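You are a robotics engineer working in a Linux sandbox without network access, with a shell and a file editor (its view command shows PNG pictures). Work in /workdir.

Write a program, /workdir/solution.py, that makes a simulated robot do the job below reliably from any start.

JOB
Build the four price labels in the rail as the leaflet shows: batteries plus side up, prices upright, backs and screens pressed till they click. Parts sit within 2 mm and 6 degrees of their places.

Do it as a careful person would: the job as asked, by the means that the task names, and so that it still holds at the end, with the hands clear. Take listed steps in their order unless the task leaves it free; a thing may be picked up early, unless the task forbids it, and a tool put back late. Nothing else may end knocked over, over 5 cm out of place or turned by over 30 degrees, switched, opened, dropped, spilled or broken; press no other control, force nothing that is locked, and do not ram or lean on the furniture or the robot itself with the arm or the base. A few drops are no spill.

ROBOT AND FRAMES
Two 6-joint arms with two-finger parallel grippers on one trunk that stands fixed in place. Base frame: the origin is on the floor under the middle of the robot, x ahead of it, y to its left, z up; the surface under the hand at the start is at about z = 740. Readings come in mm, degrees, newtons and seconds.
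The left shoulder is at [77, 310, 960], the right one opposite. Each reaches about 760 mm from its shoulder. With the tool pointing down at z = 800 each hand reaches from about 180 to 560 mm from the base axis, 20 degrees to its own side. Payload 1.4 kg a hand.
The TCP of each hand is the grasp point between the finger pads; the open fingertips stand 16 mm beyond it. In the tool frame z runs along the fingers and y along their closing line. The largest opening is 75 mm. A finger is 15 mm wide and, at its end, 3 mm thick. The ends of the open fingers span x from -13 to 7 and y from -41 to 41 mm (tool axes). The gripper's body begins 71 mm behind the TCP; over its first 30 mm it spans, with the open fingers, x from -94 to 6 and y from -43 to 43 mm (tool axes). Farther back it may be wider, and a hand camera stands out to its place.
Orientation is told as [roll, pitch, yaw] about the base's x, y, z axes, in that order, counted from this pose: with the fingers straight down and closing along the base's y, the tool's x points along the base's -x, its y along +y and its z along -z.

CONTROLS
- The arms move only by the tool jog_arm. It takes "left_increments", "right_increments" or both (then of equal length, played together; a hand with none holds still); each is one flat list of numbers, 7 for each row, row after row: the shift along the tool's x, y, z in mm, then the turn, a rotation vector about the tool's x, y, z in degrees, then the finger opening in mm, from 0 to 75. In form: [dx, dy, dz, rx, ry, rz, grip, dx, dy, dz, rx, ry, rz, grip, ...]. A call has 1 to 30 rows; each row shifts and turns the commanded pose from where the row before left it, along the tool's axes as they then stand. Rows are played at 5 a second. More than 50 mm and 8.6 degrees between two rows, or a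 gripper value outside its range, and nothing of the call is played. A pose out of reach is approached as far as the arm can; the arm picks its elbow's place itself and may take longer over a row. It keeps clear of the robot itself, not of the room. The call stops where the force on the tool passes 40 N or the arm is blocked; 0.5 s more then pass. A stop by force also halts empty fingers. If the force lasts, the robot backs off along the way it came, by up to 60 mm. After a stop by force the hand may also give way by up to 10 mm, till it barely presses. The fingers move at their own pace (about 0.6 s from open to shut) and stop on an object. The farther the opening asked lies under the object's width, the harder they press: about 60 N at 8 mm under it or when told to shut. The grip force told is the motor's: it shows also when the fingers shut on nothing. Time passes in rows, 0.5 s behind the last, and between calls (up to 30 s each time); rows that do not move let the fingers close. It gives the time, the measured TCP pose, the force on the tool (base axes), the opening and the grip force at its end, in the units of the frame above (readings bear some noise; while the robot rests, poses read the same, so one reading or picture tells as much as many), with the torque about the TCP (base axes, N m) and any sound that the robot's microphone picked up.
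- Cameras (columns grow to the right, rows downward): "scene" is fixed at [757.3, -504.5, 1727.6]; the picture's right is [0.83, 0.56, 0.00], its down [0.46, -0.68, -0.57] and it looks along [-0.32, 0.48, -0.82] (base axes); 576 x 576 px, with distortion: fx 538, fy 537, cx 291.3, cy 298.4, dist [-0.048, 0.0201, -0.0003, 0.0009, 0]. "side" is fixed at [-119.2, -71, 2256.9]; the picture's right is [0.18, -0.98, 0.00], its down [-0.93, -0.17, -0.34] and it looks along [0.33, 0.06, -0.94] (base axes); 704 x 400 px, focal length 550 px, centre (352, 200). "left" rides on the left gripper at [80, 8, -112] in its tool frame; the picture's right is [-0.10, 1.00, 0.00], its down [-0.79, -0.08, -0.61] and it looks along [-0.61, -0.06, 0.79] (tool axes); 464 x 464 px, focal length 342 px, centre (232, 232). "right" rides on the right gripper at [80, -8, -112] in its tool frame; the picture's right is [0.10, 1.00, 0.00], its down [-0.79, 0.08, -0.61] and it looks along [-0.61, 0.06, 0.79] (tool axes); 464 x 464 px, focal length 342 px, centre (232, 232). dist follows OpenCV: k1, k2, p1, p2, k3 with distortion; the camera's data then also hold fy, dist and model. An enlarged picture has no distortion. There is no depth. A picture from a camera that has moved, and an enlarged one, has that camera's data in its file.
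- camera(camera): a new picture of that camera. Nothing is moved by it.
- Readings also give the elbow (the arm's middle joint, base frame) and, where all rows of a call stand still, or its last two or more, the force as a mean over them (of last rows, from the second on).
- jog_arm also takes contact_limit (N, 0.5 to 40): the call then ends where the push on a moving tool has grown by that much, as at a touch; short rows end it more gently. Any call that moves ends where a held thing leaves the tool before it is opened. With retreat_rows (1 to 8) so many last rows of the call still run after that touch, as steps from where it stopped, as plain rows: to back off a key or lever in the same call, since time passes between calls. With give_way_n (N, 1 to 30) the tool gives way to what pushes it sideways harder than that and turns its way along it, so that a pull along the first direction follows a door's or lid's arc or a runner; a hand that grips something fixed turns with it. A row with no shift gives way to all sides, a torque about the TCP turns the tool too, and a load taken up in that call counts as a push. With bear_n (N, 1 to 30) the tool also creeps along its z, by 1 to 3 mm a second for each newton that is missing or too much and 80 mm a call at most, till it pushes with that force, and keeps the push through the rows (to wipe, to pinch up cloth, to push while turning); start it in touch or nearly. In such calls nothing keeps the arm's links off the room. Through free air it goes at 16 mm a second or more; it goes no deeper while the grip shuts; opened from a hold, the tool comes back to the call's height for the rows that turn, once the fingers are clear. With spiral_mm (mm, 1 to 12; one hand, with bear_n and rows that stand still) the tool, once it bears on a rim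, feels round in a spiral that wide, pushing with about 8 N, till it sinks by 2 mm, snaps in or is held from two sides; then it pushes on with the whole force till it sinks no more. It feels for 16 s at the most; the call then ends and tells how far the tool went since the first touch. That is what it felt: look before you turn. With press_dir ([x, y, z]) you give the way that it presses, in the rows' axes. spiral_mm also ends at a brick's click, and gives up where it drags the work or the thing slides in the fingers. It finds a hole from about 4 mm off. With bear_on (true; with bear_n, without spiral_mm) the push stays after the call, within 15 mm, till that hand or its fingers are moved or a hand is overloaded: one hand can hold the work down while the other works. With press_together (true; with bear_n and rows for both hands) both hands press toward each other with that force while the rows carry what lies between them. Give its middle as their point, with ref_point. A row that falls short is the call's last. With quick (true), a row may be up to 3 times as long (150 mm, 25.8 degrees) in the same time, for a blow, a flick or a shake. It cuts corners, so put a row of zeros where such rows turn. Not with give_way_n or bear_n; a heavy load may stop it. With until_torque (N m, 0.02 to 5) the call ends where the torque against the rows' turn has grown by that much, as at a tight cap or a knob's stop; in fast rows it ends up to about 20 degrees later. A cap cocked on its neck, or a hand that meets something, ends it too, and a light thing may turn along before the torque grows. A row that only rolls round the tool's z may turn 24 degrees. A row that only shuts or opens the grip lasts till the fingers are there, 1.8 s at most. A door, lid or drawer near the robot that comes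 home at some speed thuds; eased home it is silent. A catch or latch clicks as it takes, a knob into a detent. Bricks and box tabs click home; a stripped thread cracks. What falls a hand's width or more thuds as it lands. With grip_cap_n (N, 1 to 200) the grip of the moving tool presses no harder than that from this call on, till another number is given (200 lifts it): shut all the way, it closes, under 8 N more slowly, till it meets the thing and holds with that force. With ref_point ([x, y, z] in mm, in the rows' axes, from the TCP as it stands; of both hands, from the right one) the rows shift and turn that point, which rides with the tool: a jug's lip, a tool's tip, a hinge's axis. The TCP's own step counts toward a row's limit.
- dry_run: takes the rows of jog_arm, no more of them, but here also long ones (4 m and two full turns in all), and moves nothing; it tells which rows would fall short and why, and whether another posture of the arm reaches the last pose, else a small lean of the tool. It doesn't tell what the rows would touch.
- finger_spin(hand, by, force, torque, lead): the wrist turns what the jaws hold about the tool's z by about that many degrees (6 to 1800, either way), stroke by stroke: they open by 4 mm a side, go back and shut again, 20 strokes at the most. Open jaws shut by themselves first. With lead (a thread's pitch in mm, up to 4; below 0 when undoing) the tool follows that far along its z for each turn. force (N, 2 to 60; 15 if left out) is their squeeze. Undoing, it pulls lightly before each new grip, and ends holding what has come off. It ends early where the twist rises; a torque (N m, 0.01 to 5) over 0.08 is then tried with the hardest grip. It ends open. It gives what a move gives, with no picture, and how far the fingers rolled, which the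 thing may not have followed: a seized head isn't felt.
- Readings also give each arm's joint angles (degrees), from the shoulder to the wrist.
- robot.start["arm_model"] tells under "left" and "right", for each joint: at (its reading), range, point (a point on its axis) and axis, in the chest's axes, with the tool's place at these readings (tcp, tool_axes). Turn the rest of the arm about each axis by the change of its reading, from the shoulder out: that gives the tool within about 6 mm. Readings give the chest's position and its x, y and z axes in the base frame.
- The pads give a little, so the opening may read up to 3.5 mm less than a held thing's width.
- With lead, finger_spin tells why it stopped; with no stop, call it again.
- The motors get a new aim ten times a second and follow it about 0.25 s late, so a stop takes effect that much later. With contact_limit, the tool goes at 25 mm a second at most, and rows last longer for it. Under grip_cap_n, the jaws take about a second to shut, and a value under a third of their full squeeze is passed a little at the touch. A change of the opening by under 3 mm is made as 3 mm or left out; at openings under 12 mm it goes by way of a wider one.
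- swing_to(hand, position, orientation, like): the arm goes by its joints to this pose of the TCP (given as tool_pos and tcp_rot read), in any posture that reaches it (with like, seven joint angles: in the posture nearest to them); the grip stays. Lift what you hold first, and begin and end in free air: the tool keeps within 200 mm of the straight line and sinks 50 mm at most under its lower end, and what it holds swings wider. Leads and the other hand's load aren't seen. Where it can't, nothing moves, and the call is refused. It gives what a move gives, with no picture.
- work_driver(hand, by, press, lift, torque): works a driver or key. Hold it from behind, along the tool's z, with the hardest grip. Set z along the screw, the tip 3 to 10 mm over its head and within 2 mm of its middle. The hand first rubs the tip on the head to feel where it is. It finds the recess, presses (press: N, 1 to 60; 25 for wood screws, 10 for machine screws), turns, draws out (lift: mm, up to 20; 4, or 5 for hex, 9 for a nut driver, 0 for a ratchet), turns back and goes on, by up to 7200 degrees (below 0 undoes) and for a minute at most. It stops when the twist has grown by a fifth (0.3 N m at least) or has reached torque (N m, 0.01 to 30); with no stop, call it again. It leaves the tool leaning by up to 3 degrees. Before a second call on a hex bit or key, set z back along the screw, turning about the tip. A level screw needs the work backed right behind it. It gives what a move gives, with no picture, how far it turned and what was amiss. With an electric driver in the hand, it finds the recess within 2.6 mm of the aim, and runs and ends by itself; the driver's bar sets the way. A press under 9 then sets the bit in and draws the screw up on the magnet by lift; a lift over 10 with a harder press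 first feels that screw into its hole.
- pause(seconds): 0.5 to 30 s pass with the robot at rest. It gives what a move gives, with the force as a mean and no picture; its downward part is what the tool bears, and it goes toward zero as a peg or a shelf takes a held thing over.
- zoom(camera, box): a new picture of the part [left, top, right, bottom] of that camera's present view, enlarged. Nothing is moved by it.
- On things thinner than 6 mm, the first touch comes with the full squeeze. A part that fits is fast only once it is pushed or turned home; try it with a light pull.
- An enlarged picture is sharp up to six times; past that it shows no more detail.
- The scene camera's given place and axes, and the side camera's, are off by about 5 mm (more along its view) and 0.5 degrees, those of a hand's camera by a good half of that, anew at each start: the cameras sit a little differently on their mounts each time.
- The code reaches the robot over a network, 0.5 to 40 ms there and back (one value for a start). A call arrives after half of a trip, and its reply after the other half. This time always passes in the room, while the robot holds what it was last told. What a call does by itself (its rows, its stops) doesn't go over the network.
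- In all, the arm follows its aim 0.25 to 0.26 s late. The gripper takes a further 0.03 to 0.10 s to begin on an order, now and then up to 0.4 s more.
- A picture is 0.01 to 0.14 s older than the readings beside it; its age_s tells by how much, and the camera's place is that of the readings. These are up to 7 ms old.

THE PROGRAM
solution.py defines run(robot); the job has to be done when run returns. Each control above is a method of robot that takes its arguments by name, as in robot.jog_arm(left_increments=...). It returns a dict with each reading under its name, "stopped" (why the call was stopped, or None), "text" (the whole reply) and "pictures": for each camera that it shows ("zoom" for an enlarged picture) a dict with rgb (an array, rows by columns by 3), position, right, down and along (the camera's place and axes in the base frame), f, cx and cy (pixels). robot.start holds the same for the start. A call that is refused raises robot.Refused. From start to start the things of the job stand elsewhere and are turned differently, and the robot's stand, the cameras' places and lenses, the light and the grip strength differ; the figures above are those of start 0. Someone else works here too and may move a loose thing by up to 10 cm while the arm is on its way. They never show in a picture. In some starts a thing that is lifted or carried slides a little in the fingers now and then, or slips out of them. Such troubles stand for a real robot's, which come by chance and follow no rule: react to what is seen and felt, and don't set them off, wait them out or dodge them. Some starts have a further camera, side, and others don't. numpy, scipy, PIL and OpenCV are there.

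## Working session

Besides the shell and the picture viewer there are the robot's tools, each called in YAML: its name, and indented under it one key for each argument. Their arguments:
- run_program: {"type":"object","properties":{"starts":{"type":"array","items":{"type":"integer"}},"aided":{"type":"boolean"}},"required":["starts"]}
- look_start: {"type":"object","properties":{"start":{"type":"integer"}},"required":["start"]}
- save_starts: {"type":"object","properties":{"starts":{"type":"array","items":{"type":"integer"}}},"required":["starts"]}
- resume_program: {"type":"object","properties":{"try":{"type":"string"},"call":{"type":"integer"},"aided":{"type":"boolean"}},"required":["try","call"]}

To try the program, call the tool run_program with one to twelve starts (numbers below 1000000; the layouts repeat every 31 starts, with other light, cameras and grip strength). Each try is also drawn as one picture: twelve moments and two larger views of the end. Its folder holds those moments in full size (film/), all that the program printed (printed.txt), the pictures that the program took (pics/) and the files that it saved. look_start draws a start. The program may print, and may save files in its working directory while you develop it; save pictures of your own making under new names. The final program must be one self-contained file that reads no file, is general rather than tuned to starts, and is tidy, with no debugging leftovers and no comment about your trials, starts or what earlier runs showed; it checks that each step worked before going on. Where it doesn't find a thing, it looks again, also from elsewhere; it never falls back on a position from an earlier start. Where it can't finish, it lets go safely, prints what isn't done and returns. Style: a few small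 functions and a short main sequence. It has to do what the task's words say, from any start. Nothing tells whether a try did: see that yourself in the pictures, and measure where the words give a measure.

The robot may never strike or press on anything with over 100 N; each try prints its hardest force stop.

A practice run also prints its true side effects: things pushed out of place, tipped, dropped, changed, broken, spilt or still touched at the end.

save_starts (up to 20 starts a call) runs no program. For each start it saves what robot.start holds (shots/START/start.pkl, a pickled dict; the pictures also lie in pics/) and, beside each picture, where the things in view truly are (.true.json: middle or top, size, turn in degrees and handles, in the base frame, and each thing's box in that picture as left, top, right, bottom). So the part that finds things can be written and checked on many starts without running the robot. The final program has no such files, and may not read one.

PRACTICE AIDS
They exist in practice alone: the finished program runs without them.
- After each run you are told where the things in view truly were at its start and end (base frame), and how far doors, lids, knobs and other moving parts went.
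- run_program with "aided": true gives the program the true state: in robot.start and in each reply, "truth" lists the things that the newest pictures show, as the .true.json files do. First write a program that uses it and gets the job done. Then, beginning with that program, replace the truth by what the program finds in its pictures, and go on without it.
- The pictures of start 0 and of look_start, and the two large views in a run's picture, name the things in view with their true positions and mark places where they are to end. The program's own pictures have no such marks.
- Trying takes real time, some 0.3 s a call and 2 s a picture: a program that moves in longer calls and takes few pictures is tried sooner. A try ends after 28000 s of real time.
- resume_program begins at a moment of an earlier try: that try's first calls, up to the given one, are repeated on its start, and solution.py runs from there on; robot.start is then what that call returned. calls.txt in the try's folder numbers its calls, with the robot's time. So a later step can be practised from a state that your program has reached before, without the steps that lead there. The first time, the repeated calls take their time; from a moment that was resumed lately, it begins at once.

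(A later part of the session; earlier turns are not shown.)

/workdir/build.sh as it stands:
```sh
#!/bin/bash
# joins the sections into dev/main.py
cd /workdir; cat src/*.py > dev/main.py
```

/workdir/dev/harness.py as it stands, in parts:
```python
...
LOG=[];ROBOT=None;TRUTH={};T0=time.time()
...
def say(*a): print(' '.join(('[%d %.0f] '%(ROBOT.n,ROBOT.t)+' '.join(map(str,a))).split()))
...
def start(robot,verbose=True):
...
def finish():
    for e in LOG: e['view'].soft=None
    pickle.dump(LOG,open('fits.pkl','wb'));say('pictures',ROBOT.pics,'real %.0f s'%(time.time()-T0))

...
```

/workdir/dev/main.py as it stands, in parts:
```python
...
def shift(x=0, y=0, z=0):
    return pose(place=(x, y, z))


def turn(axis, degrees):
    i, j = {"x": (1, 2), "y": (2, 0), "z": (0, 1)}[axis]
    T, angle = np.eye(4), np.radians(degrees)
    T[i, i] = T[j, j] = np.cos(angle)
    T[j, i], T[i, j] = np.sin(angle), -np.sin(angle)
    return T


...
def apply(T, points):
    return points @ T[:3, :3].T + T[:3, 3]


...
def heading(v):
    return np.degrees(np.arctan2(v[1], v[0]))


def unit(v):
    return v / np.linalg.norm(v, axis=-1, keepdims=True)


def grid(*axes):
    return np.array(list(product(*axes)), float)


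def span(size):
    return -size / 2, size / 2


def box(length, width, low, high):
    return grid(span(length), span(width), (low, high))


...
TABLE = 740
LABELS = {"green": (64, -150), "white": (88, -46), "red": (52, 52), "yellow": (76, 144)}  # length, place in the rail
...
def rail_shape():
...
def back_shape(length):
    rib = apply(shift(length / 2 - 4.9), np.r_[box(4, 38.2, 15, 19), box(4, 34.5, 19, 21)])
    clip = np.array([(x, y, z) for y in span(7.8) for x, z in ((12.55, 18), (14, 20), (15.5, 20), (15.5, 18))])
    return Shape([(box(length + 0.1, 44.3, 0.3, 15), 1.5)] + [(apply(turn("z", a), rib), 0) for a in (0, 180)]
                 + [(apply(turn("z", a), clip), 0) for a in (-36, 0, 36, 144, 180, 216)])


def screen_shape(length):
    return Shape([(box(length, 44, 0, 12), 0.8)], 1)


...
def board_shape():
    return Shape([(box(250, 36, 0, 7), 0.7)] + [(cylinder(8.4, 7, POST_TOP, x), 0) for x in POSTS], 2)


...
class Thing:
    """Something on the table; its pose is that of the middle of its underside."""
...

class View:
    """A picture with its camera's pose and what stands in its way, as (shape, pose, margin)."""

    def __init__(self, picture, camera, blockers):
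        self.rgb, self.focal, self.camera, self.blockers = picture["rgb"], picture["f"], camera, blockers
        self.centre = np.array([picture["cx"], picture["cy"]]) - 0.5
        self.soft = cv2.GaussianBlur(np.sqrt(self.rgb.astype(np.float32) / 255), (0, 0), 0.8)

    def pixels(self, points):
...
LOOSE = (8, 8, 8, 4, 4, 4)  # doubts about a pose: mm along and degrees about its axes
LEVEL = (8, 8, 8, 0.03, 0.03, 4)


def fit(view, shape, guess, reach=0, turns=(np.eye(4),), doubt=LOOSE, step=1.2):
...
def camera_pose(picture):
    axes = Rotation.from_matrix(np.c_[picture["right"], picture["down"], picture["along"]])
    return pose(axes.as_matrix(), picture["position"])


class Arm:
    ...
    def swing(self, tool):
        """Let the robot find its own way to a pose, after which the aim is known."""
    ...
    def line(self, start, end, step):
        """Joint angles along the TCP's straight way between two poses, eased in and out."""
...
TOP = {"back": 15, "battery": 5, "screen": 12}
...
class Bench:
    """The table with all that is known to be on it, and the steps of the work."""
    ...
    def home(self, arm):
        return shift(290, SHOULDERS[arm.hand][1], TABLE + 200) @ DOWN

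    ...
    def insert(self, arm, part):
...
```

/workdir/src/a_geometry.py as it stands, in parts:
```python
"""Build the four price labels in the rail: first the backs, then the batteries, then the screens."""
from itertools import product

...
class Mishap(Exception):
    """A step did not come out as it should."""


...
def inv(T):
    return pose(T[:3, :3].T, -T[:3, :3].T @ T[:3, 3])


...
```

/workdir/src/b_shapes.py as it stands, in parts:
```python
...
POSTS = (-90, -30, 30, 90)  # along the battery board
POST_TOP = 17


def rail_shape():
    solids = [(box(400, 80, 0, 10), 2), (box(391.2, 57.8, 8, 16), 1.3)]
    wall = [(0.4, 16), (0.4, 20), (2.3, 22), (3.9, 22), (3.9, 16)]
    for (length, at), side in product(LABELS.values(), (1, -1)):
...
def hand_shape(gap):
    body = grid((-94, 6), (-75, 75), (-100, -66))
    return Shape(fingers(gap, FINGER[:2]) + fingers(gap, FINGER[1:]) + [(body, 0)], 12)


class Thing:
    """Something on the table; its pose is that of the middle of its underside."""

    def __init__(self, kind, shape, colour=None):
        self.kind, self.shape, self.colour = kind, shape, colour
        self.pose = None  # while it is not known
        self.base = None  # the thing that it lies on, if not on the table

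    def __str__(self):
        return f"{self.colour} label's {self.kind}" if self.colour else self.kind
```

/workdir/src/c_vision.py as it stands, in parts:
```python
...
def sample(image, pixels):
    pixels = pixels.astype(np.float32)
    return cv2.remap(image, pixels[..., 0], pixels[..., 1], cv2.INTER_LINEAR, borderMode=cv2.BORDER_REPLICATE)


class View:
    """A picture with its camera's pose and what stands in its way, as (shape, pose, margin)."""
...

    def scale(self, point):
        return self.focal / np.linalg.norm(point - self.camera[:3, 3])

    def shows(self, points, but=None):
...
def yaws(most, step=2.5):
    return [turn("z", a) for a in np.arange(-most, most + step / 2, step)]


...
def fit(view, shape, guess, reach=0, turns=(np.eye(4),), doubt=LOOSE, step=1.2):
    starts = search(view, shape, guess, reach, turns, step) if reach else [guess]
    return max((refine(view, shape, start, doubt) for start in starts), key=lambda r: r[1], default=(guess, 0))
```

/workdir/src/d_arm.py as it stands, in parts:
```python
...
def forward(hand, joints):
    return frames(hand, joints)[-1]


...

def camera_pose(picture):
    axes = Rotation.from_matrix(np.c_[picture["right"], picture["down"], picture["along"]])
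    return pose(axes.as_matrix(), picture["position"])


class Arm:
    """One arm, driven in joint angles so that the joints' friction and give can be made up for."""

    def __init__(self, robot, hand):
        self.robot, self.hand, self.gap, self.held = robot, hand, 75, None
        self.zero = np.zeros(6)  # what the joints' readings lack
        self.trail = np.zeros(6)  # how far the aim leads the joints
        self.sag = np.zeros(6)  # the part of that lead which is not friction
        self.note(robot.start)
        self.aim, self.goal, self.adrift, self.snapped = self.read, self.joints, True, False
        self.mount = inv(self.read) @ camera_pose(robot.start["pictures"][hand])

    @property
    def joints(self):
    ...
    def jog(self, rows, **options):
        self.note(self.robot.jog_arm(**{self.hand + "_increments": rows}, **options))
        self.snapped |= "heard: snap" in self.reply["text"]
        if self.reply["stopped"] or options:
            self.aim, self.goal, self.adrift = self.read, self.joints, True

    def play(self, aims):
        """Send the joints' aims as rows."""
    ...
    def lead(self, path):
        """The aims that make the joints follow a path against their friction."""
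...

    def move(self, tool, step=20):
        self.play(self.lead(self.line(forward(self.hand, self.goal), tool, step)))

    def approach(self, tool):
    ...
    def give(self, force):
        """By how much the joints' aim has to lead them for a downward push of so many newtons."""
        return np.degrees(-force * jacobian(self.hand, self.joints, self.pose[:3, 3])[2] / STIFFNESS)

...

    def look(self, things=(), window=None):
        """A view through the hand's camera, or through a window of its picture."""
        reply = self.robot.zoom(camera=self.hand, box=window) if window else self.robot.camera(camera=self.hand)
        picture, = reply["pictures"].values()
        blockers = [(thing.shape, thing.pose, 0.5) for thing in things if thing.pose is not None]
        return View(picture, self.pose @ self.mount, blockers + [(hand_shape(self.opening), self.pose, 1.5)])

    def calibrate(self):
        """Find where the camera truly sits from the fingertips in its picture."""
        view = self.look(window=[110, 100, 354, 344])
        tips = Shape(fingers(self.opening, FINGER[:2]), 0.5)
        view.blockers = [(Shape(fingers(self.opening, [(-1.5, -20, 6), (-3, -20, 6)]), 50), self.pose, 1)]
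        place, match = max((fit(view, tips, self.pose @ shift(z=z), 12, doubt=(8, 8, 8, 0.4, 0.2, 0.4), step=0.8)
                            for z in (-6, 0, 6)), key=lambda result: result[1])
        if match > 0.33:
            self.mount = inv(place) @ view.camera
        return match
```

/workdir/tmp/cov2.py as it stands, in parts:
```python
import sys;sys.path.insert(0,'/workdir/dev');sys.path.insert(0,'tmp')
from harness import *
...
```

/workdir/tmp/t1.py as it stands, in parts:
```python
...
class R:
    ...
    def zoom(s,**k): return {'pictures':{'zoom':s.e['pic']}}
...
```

```bash
cd /workdir; cat > src/c2_spot.py <<'E'
# ---------------------------------------------------------------- recognising things

PAINTS = {"green": (-0.65, 0.8), "red": (1, 0.17), "yellow": (0.19, 1.2), "wood": (0.16, 0.26)}  # log of r/g and g/b
CELL = 3
FIELD = np.dstack(np.meshgrid(range(150, 850, CELL), range(-640, 660, CELL), [TABLE + 10])).astype(float)
FLAT = (10, 10, 3, 0.1, 0.1, 4)


def patches(view):
    """The patches of each paint on the table, as (paint, pose, length, width)."""
    shown = view.shows(FIELD)
    if not shown.any():
        return []
    logs = np.log(view.colours(FIELD) + 6)
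    logs -= np.median(logs[shown], 0)
    tint, light = -np.diff(logs), np.clip(128 + 60 * logs.mean(2), 0, 255).astype(np.uint8)
    strength, found = np.linalg.norm(tint, axis=2), []
    masks = {name: (tint @ unit(np.array(paint)) > 0.975 * strength) & (strength > (0.18 if name == "wood" else 0.25))
             for name, paint in PAINTS.items()}
    masks["white"] = (light > cv2.medianBlur(light, 51) + 15.0) & (strength < 0.12)
    for name, mask in masks.items():
        mask = cv2.morphologyEx((mask & shown).astype(np.uint8), cv2.MORPH_CLOSE, np.ones((3, 3)))
        for contour in cv2.findContours(mask, cv2.RETR_EXTERNAL, cv2.CHAIN_APPROX_SIMPLE)[0]:
            middle, (a, b), angle = cv2.minAreaRect(FIELD[contour[:, 0, 1], contour[:, 0, 0], :2].astype(np.float32))
            found.append((name, shift(*middle, TABLE) @ turn("z", angle + 90 * (a < b)), max(a, b), min(a, b)))
    return found


def sweep(view, shape, x, headings):
    """The best fit of a large thing anywhere in front of the robot."""
    fits = [fit(view, shape, shift(x, 0, TABLE) @ turn("z", a), 190, yaws(15, 3), FLAT, 5) for a in headings]
    return max(fits, key=lambda result: result[1])


def rim_paint(view, part, place):
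    """The colour of a back's or screen's upper face along its long sides."""
    points = grid(np.linspace(-0.3, 0.3, 15) * LABELS[part.colour][0], span(38.5), [TOP[part.kind]])
    tint = -np.diff(np.log(np.median(view.colours(apply(place, points)), 0) + 6))
    return min(LABELS, key=lambda name: np.linalg.norm(tint - np.array(PAINTS.get(name, (0, 0))) / 2))


def lettering(view, place):
    """How dark a screen's price is on its paper, and how much more the print looks upright than upside down."""
    rows = np.arange(-16, 16.1, 0.5)
    grey = view.colours(apply(place, grid(range(-11, 12), rows, [TOP["screen"]]))).mean(1).reshape(-1, len(rows))
    ink = 1 - grey.mean(0) / np.percentile(grey, 90)
    lines = sum(1.0 * (low <= rows) * (rows <= high) for low, high in ((-14.5, -10.5), (-7.5, 5.5), (7.5, 15)))
    return ink[np.abs(rows) < 5].mean(), ink @ (lines - lines[::-1]) / np.abs(lines - lines[::-1]).sum()


def recognise(view, part, guess, reach, turns, doubt, step):
    """The pose of a back or screen near a guess, face up and the right way round; None if it is not there."""
    place, match = fit(view, part.shape, guess, reach, turns, doubt, step)
    dark, upright = lettering(view, place)
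    if match > 0.5 and rim_paint(view, part, place) == part.colour and (dark > 0.25) == (part.kind == "screen"):
        return place @ turn("z", 180 * (part.kind == "screen" and upright < 0))
    return None


E
python - <<'E'
import re
s=open('/workdir/src/c_vision.py').read()
s=s.replace('''    def scale(self, point):''','''    def colours(self, points):
        return sample(self.rgb, self.pixels(points).reshape(len(points), -1, 2)).reshape(points.shape).astype(float)

    def window(self, points):
        """The square part of the picture round these points."""
        pixels, size = self.pixels(points), np.array(self.rgb.shape[1::-1])
        side = np.clip(np.ptp(pixels, axis=0).max(), size.max() / 6, size.min())
        corner = np.clip((pixels.min(0) + pixels.max(0) - side) / 2, 0, size - side)
        return [int(value) for value in (*corner, *(corner + side))]

    def scale(self, point):''')
open('/workdir/src/c_vision.py','w').write(s)
E
git init -q . 2>/dev/null; mv src/c2_spot.py src/cc_spot.py; mv src/c_vision.py src/ca_vision.py; ls src; ./build.sh
cat > solution.py <<'E'
import sys; sys.path.insert(0,'/workdir/dev')
from harness import *
import harness as H
def run(robot):
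    robot=start(robot,False);b=Bench(robot);out=[];truth={}
    def look(c,w=None):
        p,=(robot.zoom(camera=c,box=w) if w else robot.camera(camera=c))['pictures'].values()
        for t in robot.truth: truth[t['name'],tuple(t['centre']) if 'coin' in t['name'] else 0]=t
        return View(p,camera_pose(p),[])
    try:
        for a in b.arms: a.swing(b.home(a))
        for c in ('scene','side'):
            if c not in robot.start['pictures']: continue
            v=look(c);out.append((c,'wide',None,v))
            P,m=sweep(v,b.rail.shape,390,(-120,-90,-60,60,90,120))
            out.append((c,'rail',P,look(c,v.window(apply(P,box(430,110,0,22))))))
            for name,P,l,w in patches(v):
                if (150<l<300 and 20<w<80 if name=='wood' else 40<l<130 and 30<w<100):
                    out.append((c,name,P,look(c,v.window(apply(P,box(l+50,w+50,0,22))))))
    except Exception: traceback.print_exc(file=sys.stdout)
    finally:
        for o in out: o[3].soft=None
        say([o[1] for o in out if o[1] not in('green','red','yellow')].count('white'),len(out))
        pickle.dump((out,list(truth.values())),open('survey.pkl','wb'));H.LOG.clear();finish()
E
```

```text
a_geometry.py
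b_shapes.py
ca_vision.py
cc_spot.py
d_arm.py
f_job.py
```

run_program:
  starts: [0,7,9,13,16,22,11,30]
  aided: true

```text
start 0: the program ran to its end; ended at 21 s after 25 calls; force stops 0; side effects: none; picture: runs/023_start0/film.png
truly, at the start (base frame, mm): label rail middle [418.0, 57.0, 751.0], turned 87.0 degrees; coin battery middle [527.0, 159.0, 759.0], turned -96.0 degrees; coin battery middle [520.0, 99.0, 759.0], turned -96.0 degrees; coin battery middle [514.0, 39.0, 759.0], turned -96.0 degrees; coin battery middle [508.0, -20.0, 759.0], turned -96.0 degrees; green label back middle [339.0, 515.0, 751.0], turned 3.0 degrees; green label screen middle [590.0, -199.0, 746.0], turned -173.0 degrees; white label back middle [596.0, 484.0, 751.0], turned -120.0 degrees; white label screen middle [331.0, -222.0, 746.0], turned 10.0 degrees; red label back middle [261.0, 327.0, 751.0], turned 90.0 degrees; red label screen middle [197.0, -284.0, 746.0], turned -62.0 degrees; yellow label back middle [498.0, 431.0, 751.0], turned 129.0 degrees; yellow label screen middle [450.0, -437.0, 746.0], turned 150.0 degrees; battery board middle [517.0, 69.0, 748.0], turned -96.0 degrees; leaflet middle [686.0, 74.0, 873.0], turned -91.0 degrees
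truly, at the end (base frame, mm): label rail middle [418.0, 57.0, 751.0], turned 87.0 degrees; coin battery middle [527.0, 159.0, 759.0], turned -96.0 degrees; coin battery middle [520.0, 99.0, 759.0], turned -96.0 degrees; coin battery middle [514.0, 39.0, 759.0], turned -96.0 degrees; coin battery middle [508.0, -20.0, 759.0], turned -96.0 degrees; green label back middle [339.0, 515.0, 751.0], turned 3.0 degrees; green label screen middle [590.0, -199.0, 746.0], turned -173.0 degrees; white label back middle [596.0, 484.0, 751.0], turned -120.0 degrees; white label screen middle [331.0, -222.0, 746.0], turned 10.0 degrees; red label back middle [261.0, 327.0, 751.0], turned 90.0 degrees; red label screen middle [197.0, -284.0, 746.0], turned -62.0 degrees; yellow label back middle [498.0, 431.0, 751.0], turned 129.0 degrees; yellow label screen middle [450.0, -437.0, 746.0], turned 150.0 degrees; battery board middle [517.0, 69.0, 748.0], turned -96.0 degrees; end cap middle [393.0, -657.0, 754.0], turned 0.0 degrees
[25 2] 9 23
[25 2] pictures 23 real 76 s

start 7: the program ran to its end; ended at 21 s after 26 calls; force stops 0; side effects: none; picture: runs/023_start7/film.png
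truly, at the start (base frame, mm): label rail middle [420.0, 54.0, 751.0], turned -89.0 degrees; coin battery middle [522.0, 154.0, 759.0], turned -78.0 degrees; coin battery middle [534.0, 96.0, 759.0], turned -78.0 degrees; coin battery middle [546.0, 37.0, 759.0], turned -78.0 degrees; coin battery middle [558.0, -22.0, 759.0], turned -78.0 degrees; green label back middle [495.0, 527.0, 751.0], turned 133.0 degrees; green label screen middle [297.0, -401.0, 746.0], turned -130.0 degrees; white label back middle [309.0, 216.0, 751.0], turned 124.0 degrees; white label screen middle [667.0, -194.0, 746.0], turned -160.0 degrees; red label back middle [210.0, 449.0, 751.0], turned 61.0 degrees; red label screen middle [372.0, -220.0, 746.0], turned 84.0 degrees; yellow label back middle [292.0, 96.0, 751.0], turned 30.0 degrees; yellow label screen middle [264.0, -97.0, 746.0], turned 5.0 degrees; battery board middle [540.0, 66.0, 748.0], turned -78.0 degrees; leaflet middle [714.0, 157.0, 873.0], turned -96.0 degrees
truly, at the end (base frame, mm): label rail middle [420.0, 54.0, 751.0], turned -89.0 degrees; coin battery middle [522.0, 154.0, 759.0], turned -78.0 degrees; coin battery middle [534.0, 96.0, 759.0], turned -78.0 degrees; coin battery middle [546.0, 37.0, 759.0], turned -78.0 degrees; coin battery middle [558.0, -22.0, 759.0], turned -78.0 degrees; green label back middle [495.0, 527.0, 751.0], turned 133.0 degrees; green label screen middle [297.0, -401.0, 746.0], turned -130.0 degrees; white label back middle [309.0, 216.0, 751.0], turned 124.0 degrees; white label screen middle [667.0, -194.0, 746.0], turned -160.0 degrees; red label back middle [210.0, 449.0, 751.0], turned 61.0 degrees; red label screen middle [372.0, -220.0, 746.0], turned 84.0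 degrees; yellow label back middle [292.0, 96.0, 751.0], turned 30.0 degrees; yellow label screen middle [264.0, -97.0, 746.0], turned 5.0 degrees; battery board middle [540.0, 66.0, 748.0], turned -78.0 degrees; end cap middle [393.0, -657.0, 754.0], turned 0.0 degrees
[26 2] 7 24
[26 2] pictures 24 real 74 s

start 9: the program ran to its end; ended at 21 s after 27 calls; force stops 0; side effects: none; picture: runs/023_start9/film.png
truly, at the start (base frame, mm): label rail middle [411.0, 17.0, 751.0], turned -84.0 degrees; coin battery middle [514.0, 51.0, 759.0], turned -76.0 degrees; coin battery middle [529.0, -7.0, 759.0], turned -76.0 degrees; coin battery middle [543.0, -66.0, 759.0], turned -76.0 degrees; coin battery middle [557.0, -124.0, 759.0], turned -76.0 degrees; green label back middle [438.0, 344.0, 751.0], turned 117.0 degrees; green label screen middle [588.0, -315.0, 746.0], turned -41.0 degrees; white label back middle [557.0, 198.0, 751.0], turned -65.0 degrees; white label screen middle [328.0, -245.0, 746.0], turned 11.0 degrees; red label back middle [671.0, 320.0, 751.0], turned 142.0 degrees; red label screen middle [500.0, -274.0, 746.0], turned 166.0 degrees; yellow label back middle [265.0, 275.0, 751.0], turned -56.0 degrees; yellow label screen middle [396.0, -328.0, 746.0], turned -90.0 degrees; end cap middle [443.0, -657.0, 754.0], turned 0.0 degrees; battery board middle [536.0, -36.0, 748.0], turned -76.0 degrees; food bag refill middle [453.0, -869.0, 762.0], turned -89.0 degrees
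truly, at the end (base frame, mm): label rail middle [411.0, 17.0, 751.0], turned -84.0 degrees; coin battery middle [514.0, 51.0, 759.0], turned -76.0 degrees; coin battery middle [529.0, -7.0, 759.0], turned -76.0 degrees; coin battery middle [543.0, -66.0, 759.0], turned -76.0 degrees; coin battery middle [557.0, -124.0, 759.0], turned -76.0 degrees; green label back middle [438.0, 344.0, 751.0], turned 117.0 degrees; green label screen middle [588.0, -315.0, 746.0], turned -41.0 degrees; white label back middle [557.0, 198.0, 751.0], turned -65.0 degrees; white label screen middle [328.0, -245.0, 746.0], turned 11.0 degrees; red label back middle [671.0, 320.0, 751.0], turned 142.0 degrees; red label screen middle [500.0, -274.0, 746.0], turned 166.0 degrees; yellow label back middle [265.0, 275.0, 751.0], turned -56.0 degrees; yellow label screen middle [396.0, -328.0, 746.0], turned -90.0 degrees; battery board middle [536.0, -36.0, 748.0], turned -76.0 degrees; end cap middle [443.0, -657.0, 754.0], turned 0.0 degrees
[27 3] 8 25
[27 3] pictures 25 real 74 s

start 13: the program ran to its end; ended at 21 s after 30 calls; force stops 0; side effects: none; picture: runs/023_start13/film.png
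truly, at the start (base frame, mm): label rail middle [415.0, 41.0, 751.0], turned -92.0 degrees; coin battery middle [511.0, 165.0, 759.0], turned -89.0 degrees; coin battery middle [513.0, 105.0, 759.0], turned -89.0 degrees; coin battery middle [514.0, 45.0, 759.0], turned -89.0 degrees; coin battery middle [515.0, -15.0, 759.0], turned -89.0 degrees; green label back middle [424.0, 330.0, 751.0], turned 10.0 degrees; green label screen middle [643.0, -287.0, 746.0], turned -71.0 degrees; white label back middle [247.0, 74.0, 751.0], turned -129.0 degrees; white label screen middle [517.0, -182.0, 746.0], turned -107.0 degrees; red label back middle [504.0, 463.0, 751.0], turned 140.0 degrees; red label screen middle [244.0, -229.0, 746.0], turned 135.0 degrees; yellow label back middle [219.0, 298.0, 751.0], turned -169.0 degrees; yellow label screen middle [502.0, -427.0, 746.0], turned 74.0 degrees; battery board middle [513.0, 75.0, 748.0], turned -89.0 degrees; leaflet middle [698.0, 64.0, 873.0], turned -86.0 degrees
truly, at the end (base frame, mm): label rail middle [415.0, 41.0, 751.0], turned -92.0 degrees; coin battery middle [511.0, 165.0, 759.0], turned -89.0 degrees; coin battery middle [513.0, 105.0, 759.0], turned -89.0 degrees; coin battery middle [514.0, 45.0, 759.0], turned -89.0 degrees; coin battery middle [515.0, -15.0, 759.0], turned -89.0 degrees; green label back middle [424.0, 330.0, 751.0], turned 10.0 degrees; green label screen middle [643.0, -287.0, 746.0], turned -71.0 degrees; white label back middle [247.0, 74.0, 751.0], turned -129.0 degrees; white label screen middle [517.0, -182.0, 746.0], turned -107.0 degrees; red label back middle [504.0, 463.0, 751.0], turned 140.0 degrees; red label screen middle [244.0, -229.0, 746.0], turned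 135.0 degrees; yellow label back middle [219.0, 298.0, 751.0], turned -169.0 degrees; yellow label screen middle [502.0, -427.0, 746.0], turned 74.0 degrees; battery board middle [513.0, 75.0, 748.0], turned -89.0 degrees; end cap middle [393.0, -657.0, 754.0], turned 0.0 degrees
[30 2] 12 28
[30 2] pictures 28 real 66 s

start 16: the program ran to its end; ended at 21 s after 28 calls; force stops 0; side effects: none; picture: runs/023_start16/film.png
truly, at the start (base frame, mm): label rail middle [401.0, 36.0, 751.0], turned 79.0 degrees; coin battery middle [566.0, 186.0, 759.0], turned -79.0 degrees; coin battery middle [577.0, 127.0, 759.0], turned -79.0 degrees; coin battery middle [588.0, 68.0, 759.0], turned -79.0 degrees; coin battery middle [600.0, 9.0, 759.0], turned -79.0 degrees; green label back middle [427.0, 492.0, 751.0], turned -171.0 degrees; green label screen middle [363.0, -335.0, 746.0], turned 70.0 degrees; white label back middle [548.0, 297.0, 751.0], turned -152.0 degrees; white label screen middle [549.0, -187.0, 746.0], turned 25.0 degrees; red label back middle [439.0, 362.0, 751.0], turned 147.0 degrees; red label screen middle [508.0, -282.0, 746.0], turned 169.0 degrees; yellow label back middle [662.0, 416.0, 751.0], turned -98.0 degrees; yellow label screen middle [700.0, -283.0, 746.0], turned 163.0 degrees; battery board middle [583.0, 97.0, 748.0], turned -79.0 degrees
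truly, at the end (base frame, mm): label rail middle [401.0, 36.0, 751.0], turned 79.0 degrees; coin battery middle [566.0, 186.0, 759.0], turned -79.0 degrees; coin battery middle [577.0, 127.0, 759.0], turned -79.0 degrees; coin battery middle [588.0, 68.0, 759.0], turned -79.0 degrees; coin battery middle [600.0, 9.0, 759.0], turned -79.0 degrees; green label back middle [427.0, 492.0, 751.0], turned -171.0 degrees; green label screen middle [363.0, -335.0, 746.0], turned 70.0 degrees; white label back middle [548.0, 297.0, 751.0], turned -152.0 degrees; white label screen middle [549.0, -187.0, 746.0], turned 25.0 degrees; red label back middle [439.0, 362.0, 751.0], turned 147.0 degrees; red label screen middle [508.0, -282.0, 746.0], turned 169.0 degrees; yellow label back middle [662.0, 416.0, 751.0], turned -98.0 degrees; yellow label screen middle [700.0, -283.0, 746.0], turned 163.0 degrees; battery board middle [583.0, 97.0, 748.0], turned -79.0 degrees; end cap middle [443.0, -657.0, 754.0], turned 0.0 degrees
[28 2] 9 26
[28 2] pictures 26 real 76 s

start 22: the program ran to its end; ended at 21 s after 31 calls; force stops 0; side effects: none; picture: runs/023_start22/film.png
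truly, at the start (base frame, mm): label rail middle [432.0, 69.0, 751.0], turned -90.0 degrees; coin battery middle [509.0, 182.0, 759.0], turned -90.0 degrees; coin battery middle [509.0, 122.0, 759.0], turned -90.0 degrees; coin battery middle [509.0, 62.0, 759.0], turned -90.0 degrees; coin battery middle [509.0, 2.0, 759.0], turned -90.0 degrees; green label back middle [472.0, 335.0, 751.0], turned 120.0 degrees; green label screen middle [465.0, -179.0, 746.0], turned -175.0 degrees; white label back middle [329.0, 412.0, 751.0], turned 79.0 degrees; white label screen middle [252.0, -241.0, 746.0], turned 75.0 degrees; red label back middle [481.0, 486.0, 751.0], turned 168.0 degrees; red label screen middle [303.0, -85.0, 746.0], turned -44.0 degrees; yellow label back middle [554.0, 561.0, 751.0], turned -18.0 degrees; yellow label screen middle [665.0, -269.0, 746.0], turned 152.0 degrees; battery board middle [509.0, 92.0, 748.0], turned -90.0 degrees; leaflet middle [719.0, 17.0, 873.0], turned -109.0 degrees
truly, at the end (base frame, mm): label rail middle [432.0, 69.0, 751.0], turned -90.0 degrees; coin battery middle [509.0, 182.0, 759.0], turned -90.0 degrees; coin battery middle [509.0, 122.0, 759.0], turned -90.0 degrees; coin battery middle [509.0, 62.0, 759.0], turned -90.0 degrees; coin battery middle [509.0, 2.0, 759.0], turned -90.0 degrees; green label back middle [472.0, 335.0, 751.0], turned 120.0 degrees; green label screen middle [465.0, -179.0, 746.0], turned -175.0 degrees; white label back middle [329.0, 412.0, 751.0], turned 79.0 degrees; white label screen middle [252.0, -241.0, 746.0], turned 75.0 degrees; red label back middle [481.0, 486.0, 751.0], turned 168.0 degrees; red label screen middle [303.0, -85.0, 746.0], turned -44.0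 degrees; yellow label back middle [554.0, 561.0, 751.0], turned -18.0 degrees; yellow label screen middle [665.0, -269.0, 746.0], turned 152.0 degrees; battery board middle [509.0, 92.0, 748.0], turned -90.0 degrees; end cap middle [393.0, -607.0, 754.0], turned 0.0 degrees
[31 2] 12 29
[31 2] pictures 29 real 76 s

start 11: the program ran to its end; ended at 21 s after 32 calls; force stops 0; side effects: none; picture: runs/023_start11/film.png
truly, at the start (base frame, mm): label rail middle [429.0, 171.0, 751.0], turned -87.0 degrees; coin battery middle [534.0, 186.0, 759.0], turned -93.0 degrees; coin battery middle [531.0, 127.0, 759.0], turned -93.0 degrees; coin battery middle [528.0, 67.0, 759.0], turned -93.0 degrees; coin battery middle [526.0, 7.0, 759.0], turned -93.0 degrees; green label back middle [286.0, 432.0, 751.0], turned -169.0 degrees; green label screen middle [282.0, 151.0, 746.0], turned 42.0 degrees; white label back middle [310.0, 306.0, 751.0], turned 109.0 degrees; white label screen middle [469.0, -120.0, 746.0], turned 59.0 degrees; red label back middle [603.0, 356.0, 751.0], turned -60.0 degrees; red label screen middle [411.0, -274.0, 746.0], turned 160.0 degrees; yellow label back middle [397.0, 515.0, 751.0], turned -116.0 degrees; yellow label screen middle [517.0, -361.0, 746.0], turned -6.0 degrees; battery board middle [530.0, 97.0, 748.0], turned -93.0 degrees; leaflet middle [681.0, 80.0, 873.0], turned -92.0 degrees
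truly, at the end (base frame, mm): label rail middle [429.0, 171.0, 751.0], turned -87.0 degrees; coin battery middle [534.0, 186.0, 759.0], turned -93.0 degrees; coin battery middle [531.0, 127.0, 759.0], turned -93.0 degrees; coin battery middle [528.0, 67.0, 759.0], turned -93.0 degrees; coin battery middle [526.0, 7.0, 759.0], turned -93.0 degrees; green label back middle [286.0, 432.0, 751.0], turned -169.0 degrees; green label screen middle [282.0, 151.0, 746.0], turned 42.0 degrees; white label back middle [310.0, 306.0, 751.0], turned 109.0 degrees; white label screen middle [469.0, -120.0, 746.0], turned 59.0 degrees; red label back middle [603.0, 356.0, 751.0], turned -60.0 degrees; red label screen middle [411.0, -274.0, 746.0], turned 160.0 degrees; yellow label back middle [397.0, 515.0, 751.0], turned -116.0 degrees; yellow label screen middle [517.0, -361.0, 746.0], turned -6.0 degrees; battery board middle [530.0, 97.0, 748.0], turned -93.0 degrees; end cap middle [393.0, -607.0, 754.0], turned 0.0 degrees
[32 2] 11 30
[32 2] pictures 30 real 81 s

start 30: the program ran to its end; ended at 21 s after 27 calls; force stops 0; side effects: none; picture: runs/023_start30/film.png
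truly, at the start (base frame, mm): label rail middle [430.0, -75.0, 751.0], turned -89.0 degrees; coin battery middle [515.0, 3.0, 759.0], turned -88.0 degrees; coin battery middle [517.0, -57.0, 759.0], turned -88.0 degrees; coin battery middle [519.0, -117.0, 759.0], turned -88.0 degrees; coin battery middle [520.0, -177.0, 759.0], turned -88.0 degrees; green label back middle [440.0, 231.0, 751.0], turned -173.0 degrees; green label screen middle [248.0, -351.0, 746.0], turned -126.0 degrees; white label back middle [421.0, 336.0, 751.0], turned -66.0 degrees; white label screen middle [629.0, -388.0, 746.0], turned 26.0 degrees; red label back middle [297.0, 288.0, 751.0], turned 159.0 degrees; red label screen middle [383.0, -378.0, 746.0], turned -101.0 degrees; yellow label back middle [246.0, 40.0, 751.0], turned -35.0 degrees; yellow label screen middle [547.0, -535.0, 746.0], turned -13.0 degrees; battery board middle [518.0, -87.0, 748.0], turned -88.0 degrees
truly, at the end (base frame, mm): label rail middle [430.0, -75.0, 751.0], turned -89.0 degrees; coin battery middle [515.0, 3.0, 759.0], turned -88.0 degrees; coin battery middle [517.0, -57.0, 759.0], turned -88.0 degrees; coin battery middle [519.0, -117.0, 759.0], turned -88.0 degrees; coin battery middle [520.0, -177.0, 759.0], turned -88.0 degrees; green label back middle [440.0, 231.0, 751.0], turned -173.0 degrees; green label screen middle [248.0, -351.0, 746.0], turned -126.0 degrees; white label back middle [421.0, 336.0, 751.0], turned -66.0 degrees; white label screen middle [629.0, -388.0, 746.0], turned 26.0 degrees; red label back middle [297.0, 288.0, 751.0], turned 159.0 degrees; red label screen middle [383.0, -378.0, 746.0], turned -101.0 degrees; yellow label back middle [246.0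, 40.0, 751.0], turned -35.0 degrees; yellow label screen middle [547.0, -535.0, 746.0], turned -13.0 degrees; battery board middle [518.0, -87.0, 748.0], turned -88.0 degrees
[27 2] 8 25
[27 2] pictures 25 real 71 s
```

```bash
cd /workdir; rm -rf .git; cat > tmp/rec.py <<'E'
import sys,pickle,time,glob;sys.path[:0]=['dev','tmp']
from main import *
from lay2 import things
np.set_printoptions(precision=0,suppress=True,linewidth=200)
class R: start=None
parts=[Thing("back", back_shape(l), c) for c,(l,_) in LABELS.items()]+[Thing("screen", screen_shape(l), c) for c,(l,_) in LABELS.items()]
rail,board=rail_shape(),board_shape()
for f in sorted(glob.glob('runs/023_*/survey.pkl')):
    out,T=pickle.load(open(f,'rb'));T={t['name']:t for t in T};print(f);line={'scene':'','side':''};neg=[]
    def err(P,t): return np.r_[P[:2,3]-t['centre'][:2],(heading(P[:2,0])-t['yaw']+180)%360-180]
    for c,name,P,v in out:
        v.soft=cv2.GaussianBlur(np.sqrt(v.rgb.astype(np.float32)/255),(0,0),0.8)
        if name=='rail':
            r=[fit(v,rail,P@turn('z',a),15,yaws(2.5),FLAT,2) for a in(0,180)];r.sort(key=lambda r:-r[1])
            line[c]+=' rail %.2f/%.2f %s'%(r[0][1],r[1][1],err(r[0][0],T['label rail']))
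        elif name=='wood':
            Q,m=fit(v,board,P,30,yaws(5),FLAT,2);line[c]+=' board %.2f %s'%(m,err(Q,T['battery board']))
        elif name!='wide':
            for p in parts:
                if p.colour!=name: continue
                Q,m=fit(v,p.shape,P,16,yaws(90,5),FLAT,2);d,u=lettering(v,Q);t=T[f'{p.colour} label {p.kind}'];e=err(Q,t);rp=rim_paint(v,p,Q)
                if np.hypot(*e[:2])<25: line[c]+=' %s%s %.2f d%.2f%s%s'%(name[0],p.kind[0],m,d,' u%.2f'%(u*(1 if abs(e[2])<90 else -1)) if p.kind=='screen' else '','' if rp==name and abs((e[2]+90)%180-90)<5 else ' BAD '+rp+str(e))
                elif rp==name and (d>0.25)==(p.kind=='screen') and m>0.3: neg.append('%s%s %.2f'%(name[0],p.kind[0],m))
    for c in line: print('  ',' '.join(line[c].split()))
    print('   neg',neg)
E
python tmp/rec.py
```

```text
runs/023_start0/survey.pkl
   rail 0.75/0.62 [-4. 6. 1.] gb 0.74 d0.07 gs 0.83 d0.45 u0.15 rb 0.74 d0.08 yb 0.75 d0.09 ys 0.93 d0.44 u0.16 board 0.72 [ -4. 7. 180.] wb 0.76 d0.10 ws 0.95 d0.42 u0.16
   rail 0.73/0.62 [5. 4. 1.] gs 0.82 d0.47 u0.15 rb 0.73 d0.09 rs 0.49 d0.49 u0.14 board 0.72 [ 7. 5. -180.] wb 0.47 d0.07 ws 0.74 d0.45 u0.17
   neg []
runs/023_start11/survey.pkl
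   rail 0.61/0.51 [7. 4. 0.] gb 0.80 d0.03 gs 0.76 d0.41 u0.14 rb 0.74 d0.05 rs 0.89 d0.41 u0.15 yb 0.21 d0.14 BAD white[-16. -17. 114.] ys 0.58 d0.50 u-0.03 board 0.64 [ 8. 4. -179.] wb 0.64 d0.06 ws 0.82 d0.35 u0.13
   rail 0.76/0.64 [-3. 5. -0.] gb 0.80 d0.02 gs 0.92 d0.47 u0.12 rb 0.69 d0.07 rs 0.97 d0.45 u0.16 yb 0.80 d0.06 ys 0.97 d0.41 u0.14 board 0.61 [ -5. 6. -180.] wb 0.76 d0.08 ws 0.96 d0.38 u0.13
   neg []
runs/023_start13/survey.pkl
   rail 0.55/0.44 [-2. 10. -0.] gb 0.77 d0.09 gs 0.84 d0.49 u0.16 rb 0.73 d0.04 rs 0.92 d0.53 u0.16 ys 0.78 d0.46 u0.17 board 0.65 [ -2. 13. 180.] wb 0.78 d0.07 ws 0.93 d0.44 u0.15
   rail 0.58/0.47 [-2. -0. 0.] gs 0.90 d0.44 u0.12 rb 0.65 d0.09 rs 0.90 d0.46 u0.16 yb 0.63 d0.06 ys 0.76 d0.43 u0.14 board 0.54 [ -1. -1. -180.] wb 0.72 d0.07 ws 0.83 d0.40 u0.13
   neg []
runs/023_start16/survey.pkl
   rail 0.50/0.38 [-11. -6. 1.] gb 0.71 d0.07 gs 0.85 d0.42 u0.13 rb 0.68 d0.10 rs 0.84 d0.49 u0.16 yb 0.76 d0.07 ys 0.97 d0.42 u0.15 board 0.72 [ -13. -4. -179.] wb 0.73 d0.06 ws 0.93 d0.39 u0.15
   rail 0.53/0.45 [-1. -0. 0.] gb 0.37 d0.17 BAD white[-2. -2. 0.] gs 0.85 d0.48 u0.15 rb 0.83 d0.07 yb 0.83 d0.07 ys 0.93 d0.47 u0.16 board 0.69 [ -1. 2. 180.] wb 0.79 d0.09
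   neg ['ws 0.34']
runs/023_start22/survey.pkl
   rail 0.62/0.51 [ 8. -3. -0.] gb 0.54 d0.25 gs 0.77 d0.41 u0.09 rb 0.46 d0.11 rs 0.72 d0.46 u0.08 yb 0.57 d0.11 ys 0.84 d0.46 u0.14 board 0.69 [ 8. 2. 179.] board 0.24 [ 139. -141. 150.] ws 0.91 d0.43 u0.14
   rail 0.65/0.55 [-1. -0. 0.] gb 0.78 d0.03 rs 0.74 d0.50 u0.16 yb 0.36 d0.46 ys 0.30 d0.64 u-0.03 BAD white[ 16. 1. -90.] board 0.71 [ -0. 0. 180.] wb 0.75 d0.11
   neg ['ys 0.39']
runs/023_start30/survey.pkl
   rail 0.64/0.51 [-14. -6. 0.] gb 0.70 d0.10 gs 0.88 d0.49 u0.14 rb 0.65 d0.16 rs 0.93 d0.50 u0.18 yb 0.30 d0.16 BAD white[ -13. -12. -180.] ys 0.94 d0.47 u0.13 board 0.58 [-13. -8. 180.] wb 0.70 d0.17 ws 0.92 d0.43 u0.13
   rail 0.72/0.63 [-3. -0. -0.] gb 0.80 d0.07 gs 0.85 d0.45 u0.12 rb 0.73 d0.13 yb 0.66 d0.05 ys 0.54 d0.44 u0.16 board 0.71 [ -2. -1. 180.] ws 0.72 d0.41 u0.16
   neg ['wb 0.35', 'yb 0.37']
runs/023_start7/survey.pkl
   rail 0.50/0.42 [ 7. 2. -1.] gs 0.84 d0.43 u0.12 rb 0.60 d0.04 rs 0.91 d0.46 u0.17 yb 0.66 d0.06 ys 0.71 d0.42 u0.15 board 0.66 [ 7. 2. 179.] wb 0.71 d0.06 ws 0.76 d0.38 u0.14
   rail 0.68/0.57 [-2. 0. -0.] gb 0.75 d0.16 gs 0.91 d0.42 u0.12 rb 0.69 d0.04 rs 0.88 d0.45 u0.15 yb 0.67 d0.06 ys 0.78 d0.40 u0.13 board 0.59 [ -2. 1. 180.] wb 0.71 d0.09 ws 0.93 d0.37 u0.14
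   neg ['ws 0.31']
runs/023_start9/survey.pkl
   rail 0.24/0.23 [-7. -4. 2.] gb 0.74 d0.03 gs 0.77 d0.47 u0.13 rb 0.71 d0.07 rs 0.93 d0.50 u0.19 yb 0.79 d0.06 ys 0.94 d0.46 u0.16 wb 0.73 d0.07 ws 0.85 d0.44 u0.15
   rail 0.62/0.51 [-0. -5. 0.] gb 0.74 d0.15 gs 0.93 d0.42 u0.12 rb 0.68 d0.07 rs 0.87 d0.46 u0.17 yb 0.75 d0.09 ys 0.79 d0.45 u0.16 board 0.63 [ -1. -4. 180.] wb 0.76 d0.10 ws 0.76 d0.41 u0.14
   neg ['gs 0.47']
```

```bash
cd /workdir; python - <<'E'
s=open('src/b_shapes.py').read()
a=s.index('class Thing:')
s=s[:a]+'''class Thing:
    """Something on the table; its pose is that of the middle of its underside."""

    def __init__(self, kind, shape, colour=None):
        self.kind, self.shape, self.colour = kind, shape, colour
        self.put(None)

    def put(self, place, base=None):
        """Note its pose, None if that is not known, and the thing that it lies on, None for the table."""
        self.base, self.place = base, inv(base.pose) @ place if base else place

    @property
    def pose(self):
        if self.base is None:
            return self.place
        return None if self.base.pose is None else self.base.pose @ self.place

    def __str__(self):
        return f"{self.colour} label's {self.kind}" if self.kind in TOP else self.kind


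'''
s=s.replace('''POST_TOP = 17
''','''POST_TOP = 17
TOP = {"back": 15, "battery": 5, "screen": 12}  # height of a part's upper face
WIDTH = {"back": 44, "battery": 24.5, "screen": 44}
SEAT = {"back": 16, "battery": 31, "screen": 31}  # height of its underside in the finished label
RIM = {"back": 6, "battery": 5, "screen": 6}  # height of the guides round its seat
''')
open('src/b_shapes.py','w').write(s)

s=open('src/a_geometry.py').read()
s=s.replace('''    """A step did not come out as it should."""
''','''    """A step did not come out as it should; the things named have to be looked for again."""

    def __init__(self, message, *lost):
        super().__init__(message)
        self.lost = lost
''')
open('src/a_geometry.py','w').write(s)

s=open('src/cc_spot.py').read()
s=s.replace('''    logs -= np.median(logs[shown], 0)
''','''    logs = (logs - np.median(logs[shown], 0)) * shown[..., None]
''').replace('(mask & shown).astype','mask.astype')
a=s.index('def recognise')
s=s[:a]+'''def recognise(view, thing, guess, doubt):
    """The pose of a thing near a guess, face up and the right way round; None if it is not there."""
    if thing.kind == "rail":
        fits = [fit(view, thing.shape, guess @ turn("z", a), 15, yaws(2.5), doubt, 2) for a in (0, 180)]
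        (_, other), (place, match) = sorted(fits, key=lambda result: result[1])
        return place if match > max(0.42, other + 0.05) else None
    if thing.kind == "board":
        place, match = fit(view, thing.shape, guess, 30, yaws(5), doubt, 2)
        return place if match > 0.5 else None
    place, match = fit(view, thing.shape, guess, 16, yaws(90, 5), doubt, 2)
    dark, upright = lettering(view, place)
    face_up = dark > 0.28 and abs(upright) > 0.06 if thing.kind == "screen" else dark < 0.28
    if match > 0.55 and face_up and rim_paint(view, thing, place) == thing.colour:
        return place @ turn("z", 180 * (thing.kind == "screen" and upright < 0))
    return None


class Camera:
    """A camera that stands apart from the hands."""
    doubt = FLAT

    def __init__(self, robot, name):
        self.robot, self.name = robot, name

    def look(self, things=(), window=None):
        """A view through the camera, or through a window of its picture."""
        reply = self.robot.zoom(camera=self.name, box=window) if window else self.robot.camera(camera=self.name)
        picture, = reply["pictures"].values()
        blockers = [(thing.shape, thing.pose, 0.5) for thing in things if thing.pose is not None]
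        return View(picture, camera_pose(picture), blockers)

    def level(self, place, height):
        return np.eye(4)


'''
s=s.replace('''def patches(view):''','''def patches(view):''')
open('src/cc_spot.py','w').write(s)

s=open('src/ca_vision.py').read()
s=s.replace('''class View:''','''def camera_pose(picture):
    axes = Rotation.from_matrix(np.c_[picture["right"], picture["down"], picture["along"]])
    return pose(axes.as_matrix(), picture["position"])


class View:''')
s=s.replace('''LEVEL = (8, 8, 8, 0.03, 0.03, 4)
''','''LEVEL = (8, 8, 8, 0.03, 0.03, 4)
FLAT = (10, 10, 3, 0.1, 0.1, 4)
''')
open('src/ca_vision.py','w').write(s)
s=open('src/cc_spot.py').read().replace('FLAT = (10, 10, 3, 0.1, 0.1, 4)\n','');open('src/cc_spot.py','w').write(s)

s=open('src/d_arm.py').read()
a=s.index('def camera_pose');b=s.index('class Arm')
s=s[:a]+s[b:]
s=s.replace('''class Arm:
    """One arm, driven in joint angles so that the joints' friction and give can be made up for."""

    def __init__(self, robot, hand):
        self.robot, self.hand, self.gap, self.held = robot, hand, 75, None
''','''class Arm(Camera):
    """One arm with its camera, driven in joint angles so that the joints' friction and give can be made up for."""
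    doubt = (10, 10, 20, 4, 4, 4)

    def __init__(self, robot, hand):
        super().__init__(robot, hand)
        self.hand, self.gap, self.held = hand, 75, None
''')
a=s.index('    def look(');b=s.index('    def calibrate')
s=s[:a]+'''    def look(self, things=(), window=None):
        view = super().look(things, window)
        view.camera = self.pose @ self.mount
        view.blockers.append((hand_shape(self.opening), self.pose, 1.5))
        return view

'''+s[b:]
s=s.replace('''        self.snapped |= "heard: snap" in self.reply["text"]
''','''        for sound in re.findall(r"\\b(snap|pop)\\b", self.reply["text"].partition("heard:")[2]):
            self.snapped = sound == "snap"
''')
s=s.replace('''    def move(self, tool, step=20):
        self.play(self.lead(self.line(forward(self.hand, self.goal), tool, step)))
''','''    def move(self, tool, step=20, force=0):
        """Go straight to a pose, bearing down with so many newtons on the way."""
        self.play([aim + self.give(force) for aim in self.lead(self.line(forward(self.hand, self.goal), tool, step))])
''')
open('src/d_arm.py','w').write(s)
s=open('src/a_geometry.py').read().replace('from itertools','import re\nfrom itertools');open('src/a_geometry.py','w').write(s)
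E
grep -h "heard" runs/0*/printed.txt | sed 's/^[^r]*reply//' | sort | uniq -c | sort -rn | head -20; grep -h "reply" runs/0*/printed.txt | grep -v heard | sed 's/^[^r]*reply//' | sed 's/[0-9.]\+/N/g' | cut -c1-330 | sort | uniq -c | sort -rn | head
```

```text
      7  ['heard: snap']
      6  None ['heard: snap']
      1 heard: snap
      1  stopped in row 2 (left hand): it sank and bears again, or is held from two sides; the commanded pose is now the measured one ['the left tool went since the first touch: [2.3, 1.7, -6.6]', 'heard: snap', 'stopped in row 2 (left hand): it sank and bears again, or is held from two sides; the commanded pose is now the measured one']
      1  stopped in row 1 (left hand): it sank and bears again, or is held from two sides; the commanded pose is now the measured one ['the left tool went since the first touch: [0.1, 0.3, -5.5]', 'heard: snap', 'stopped in row 1 (left hand): it sank and bears again, or is held from two sides; the commanded pose is now the measured one']
      1  stopped in row 1 (left hand): it sank and bears again, or is held from two sides; the commanded pose is now the measured one ['the left tool went since the first touch: [-0.6, 0.3, -4.2]', 'heard: snap']
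      1  stopped in row 1 (left hand): it sank and bears again, or is held from two sides; the comm ['the left tool went since the first touch: [-1.3, 0.7, -4.8]', 'heard: snap']
      1  None ['heard: pop']
    131  None ['head pan, tilt: [N, N]']
      2  None ['the left tool went since the first touch: [-N, -N, -N]']
      1  stopped in row N (left hand): the force on the tool passed its limit at N N (the readings are from after the stop); the commanded pose is now the measured one ['stops so far: N, the hardest at N N', 'stopped in row N (left hand): the force on the tool passed its limit at N N (the readings are from after the stop); the commanded
      1  stopped in row N (left hand): the arm was blocked; the commanded pose is now the measured one ['stops so far: N', 'stopped in row N (left hand): the arm was blocked; the commanded pose is now the measured one']
      1  None ['the left tool went since the first touch: [N, -N, -N]']
      1  None ['the left tool went since the first touch: [-N, N, -N]']
      1     raise Mishap(f"the {selfNhand} arm {selfNreply['stopped']}")
      1     raise Mishap(f"the {selfNhand} arm was stopped: {selfNreply['stopped']}")
```

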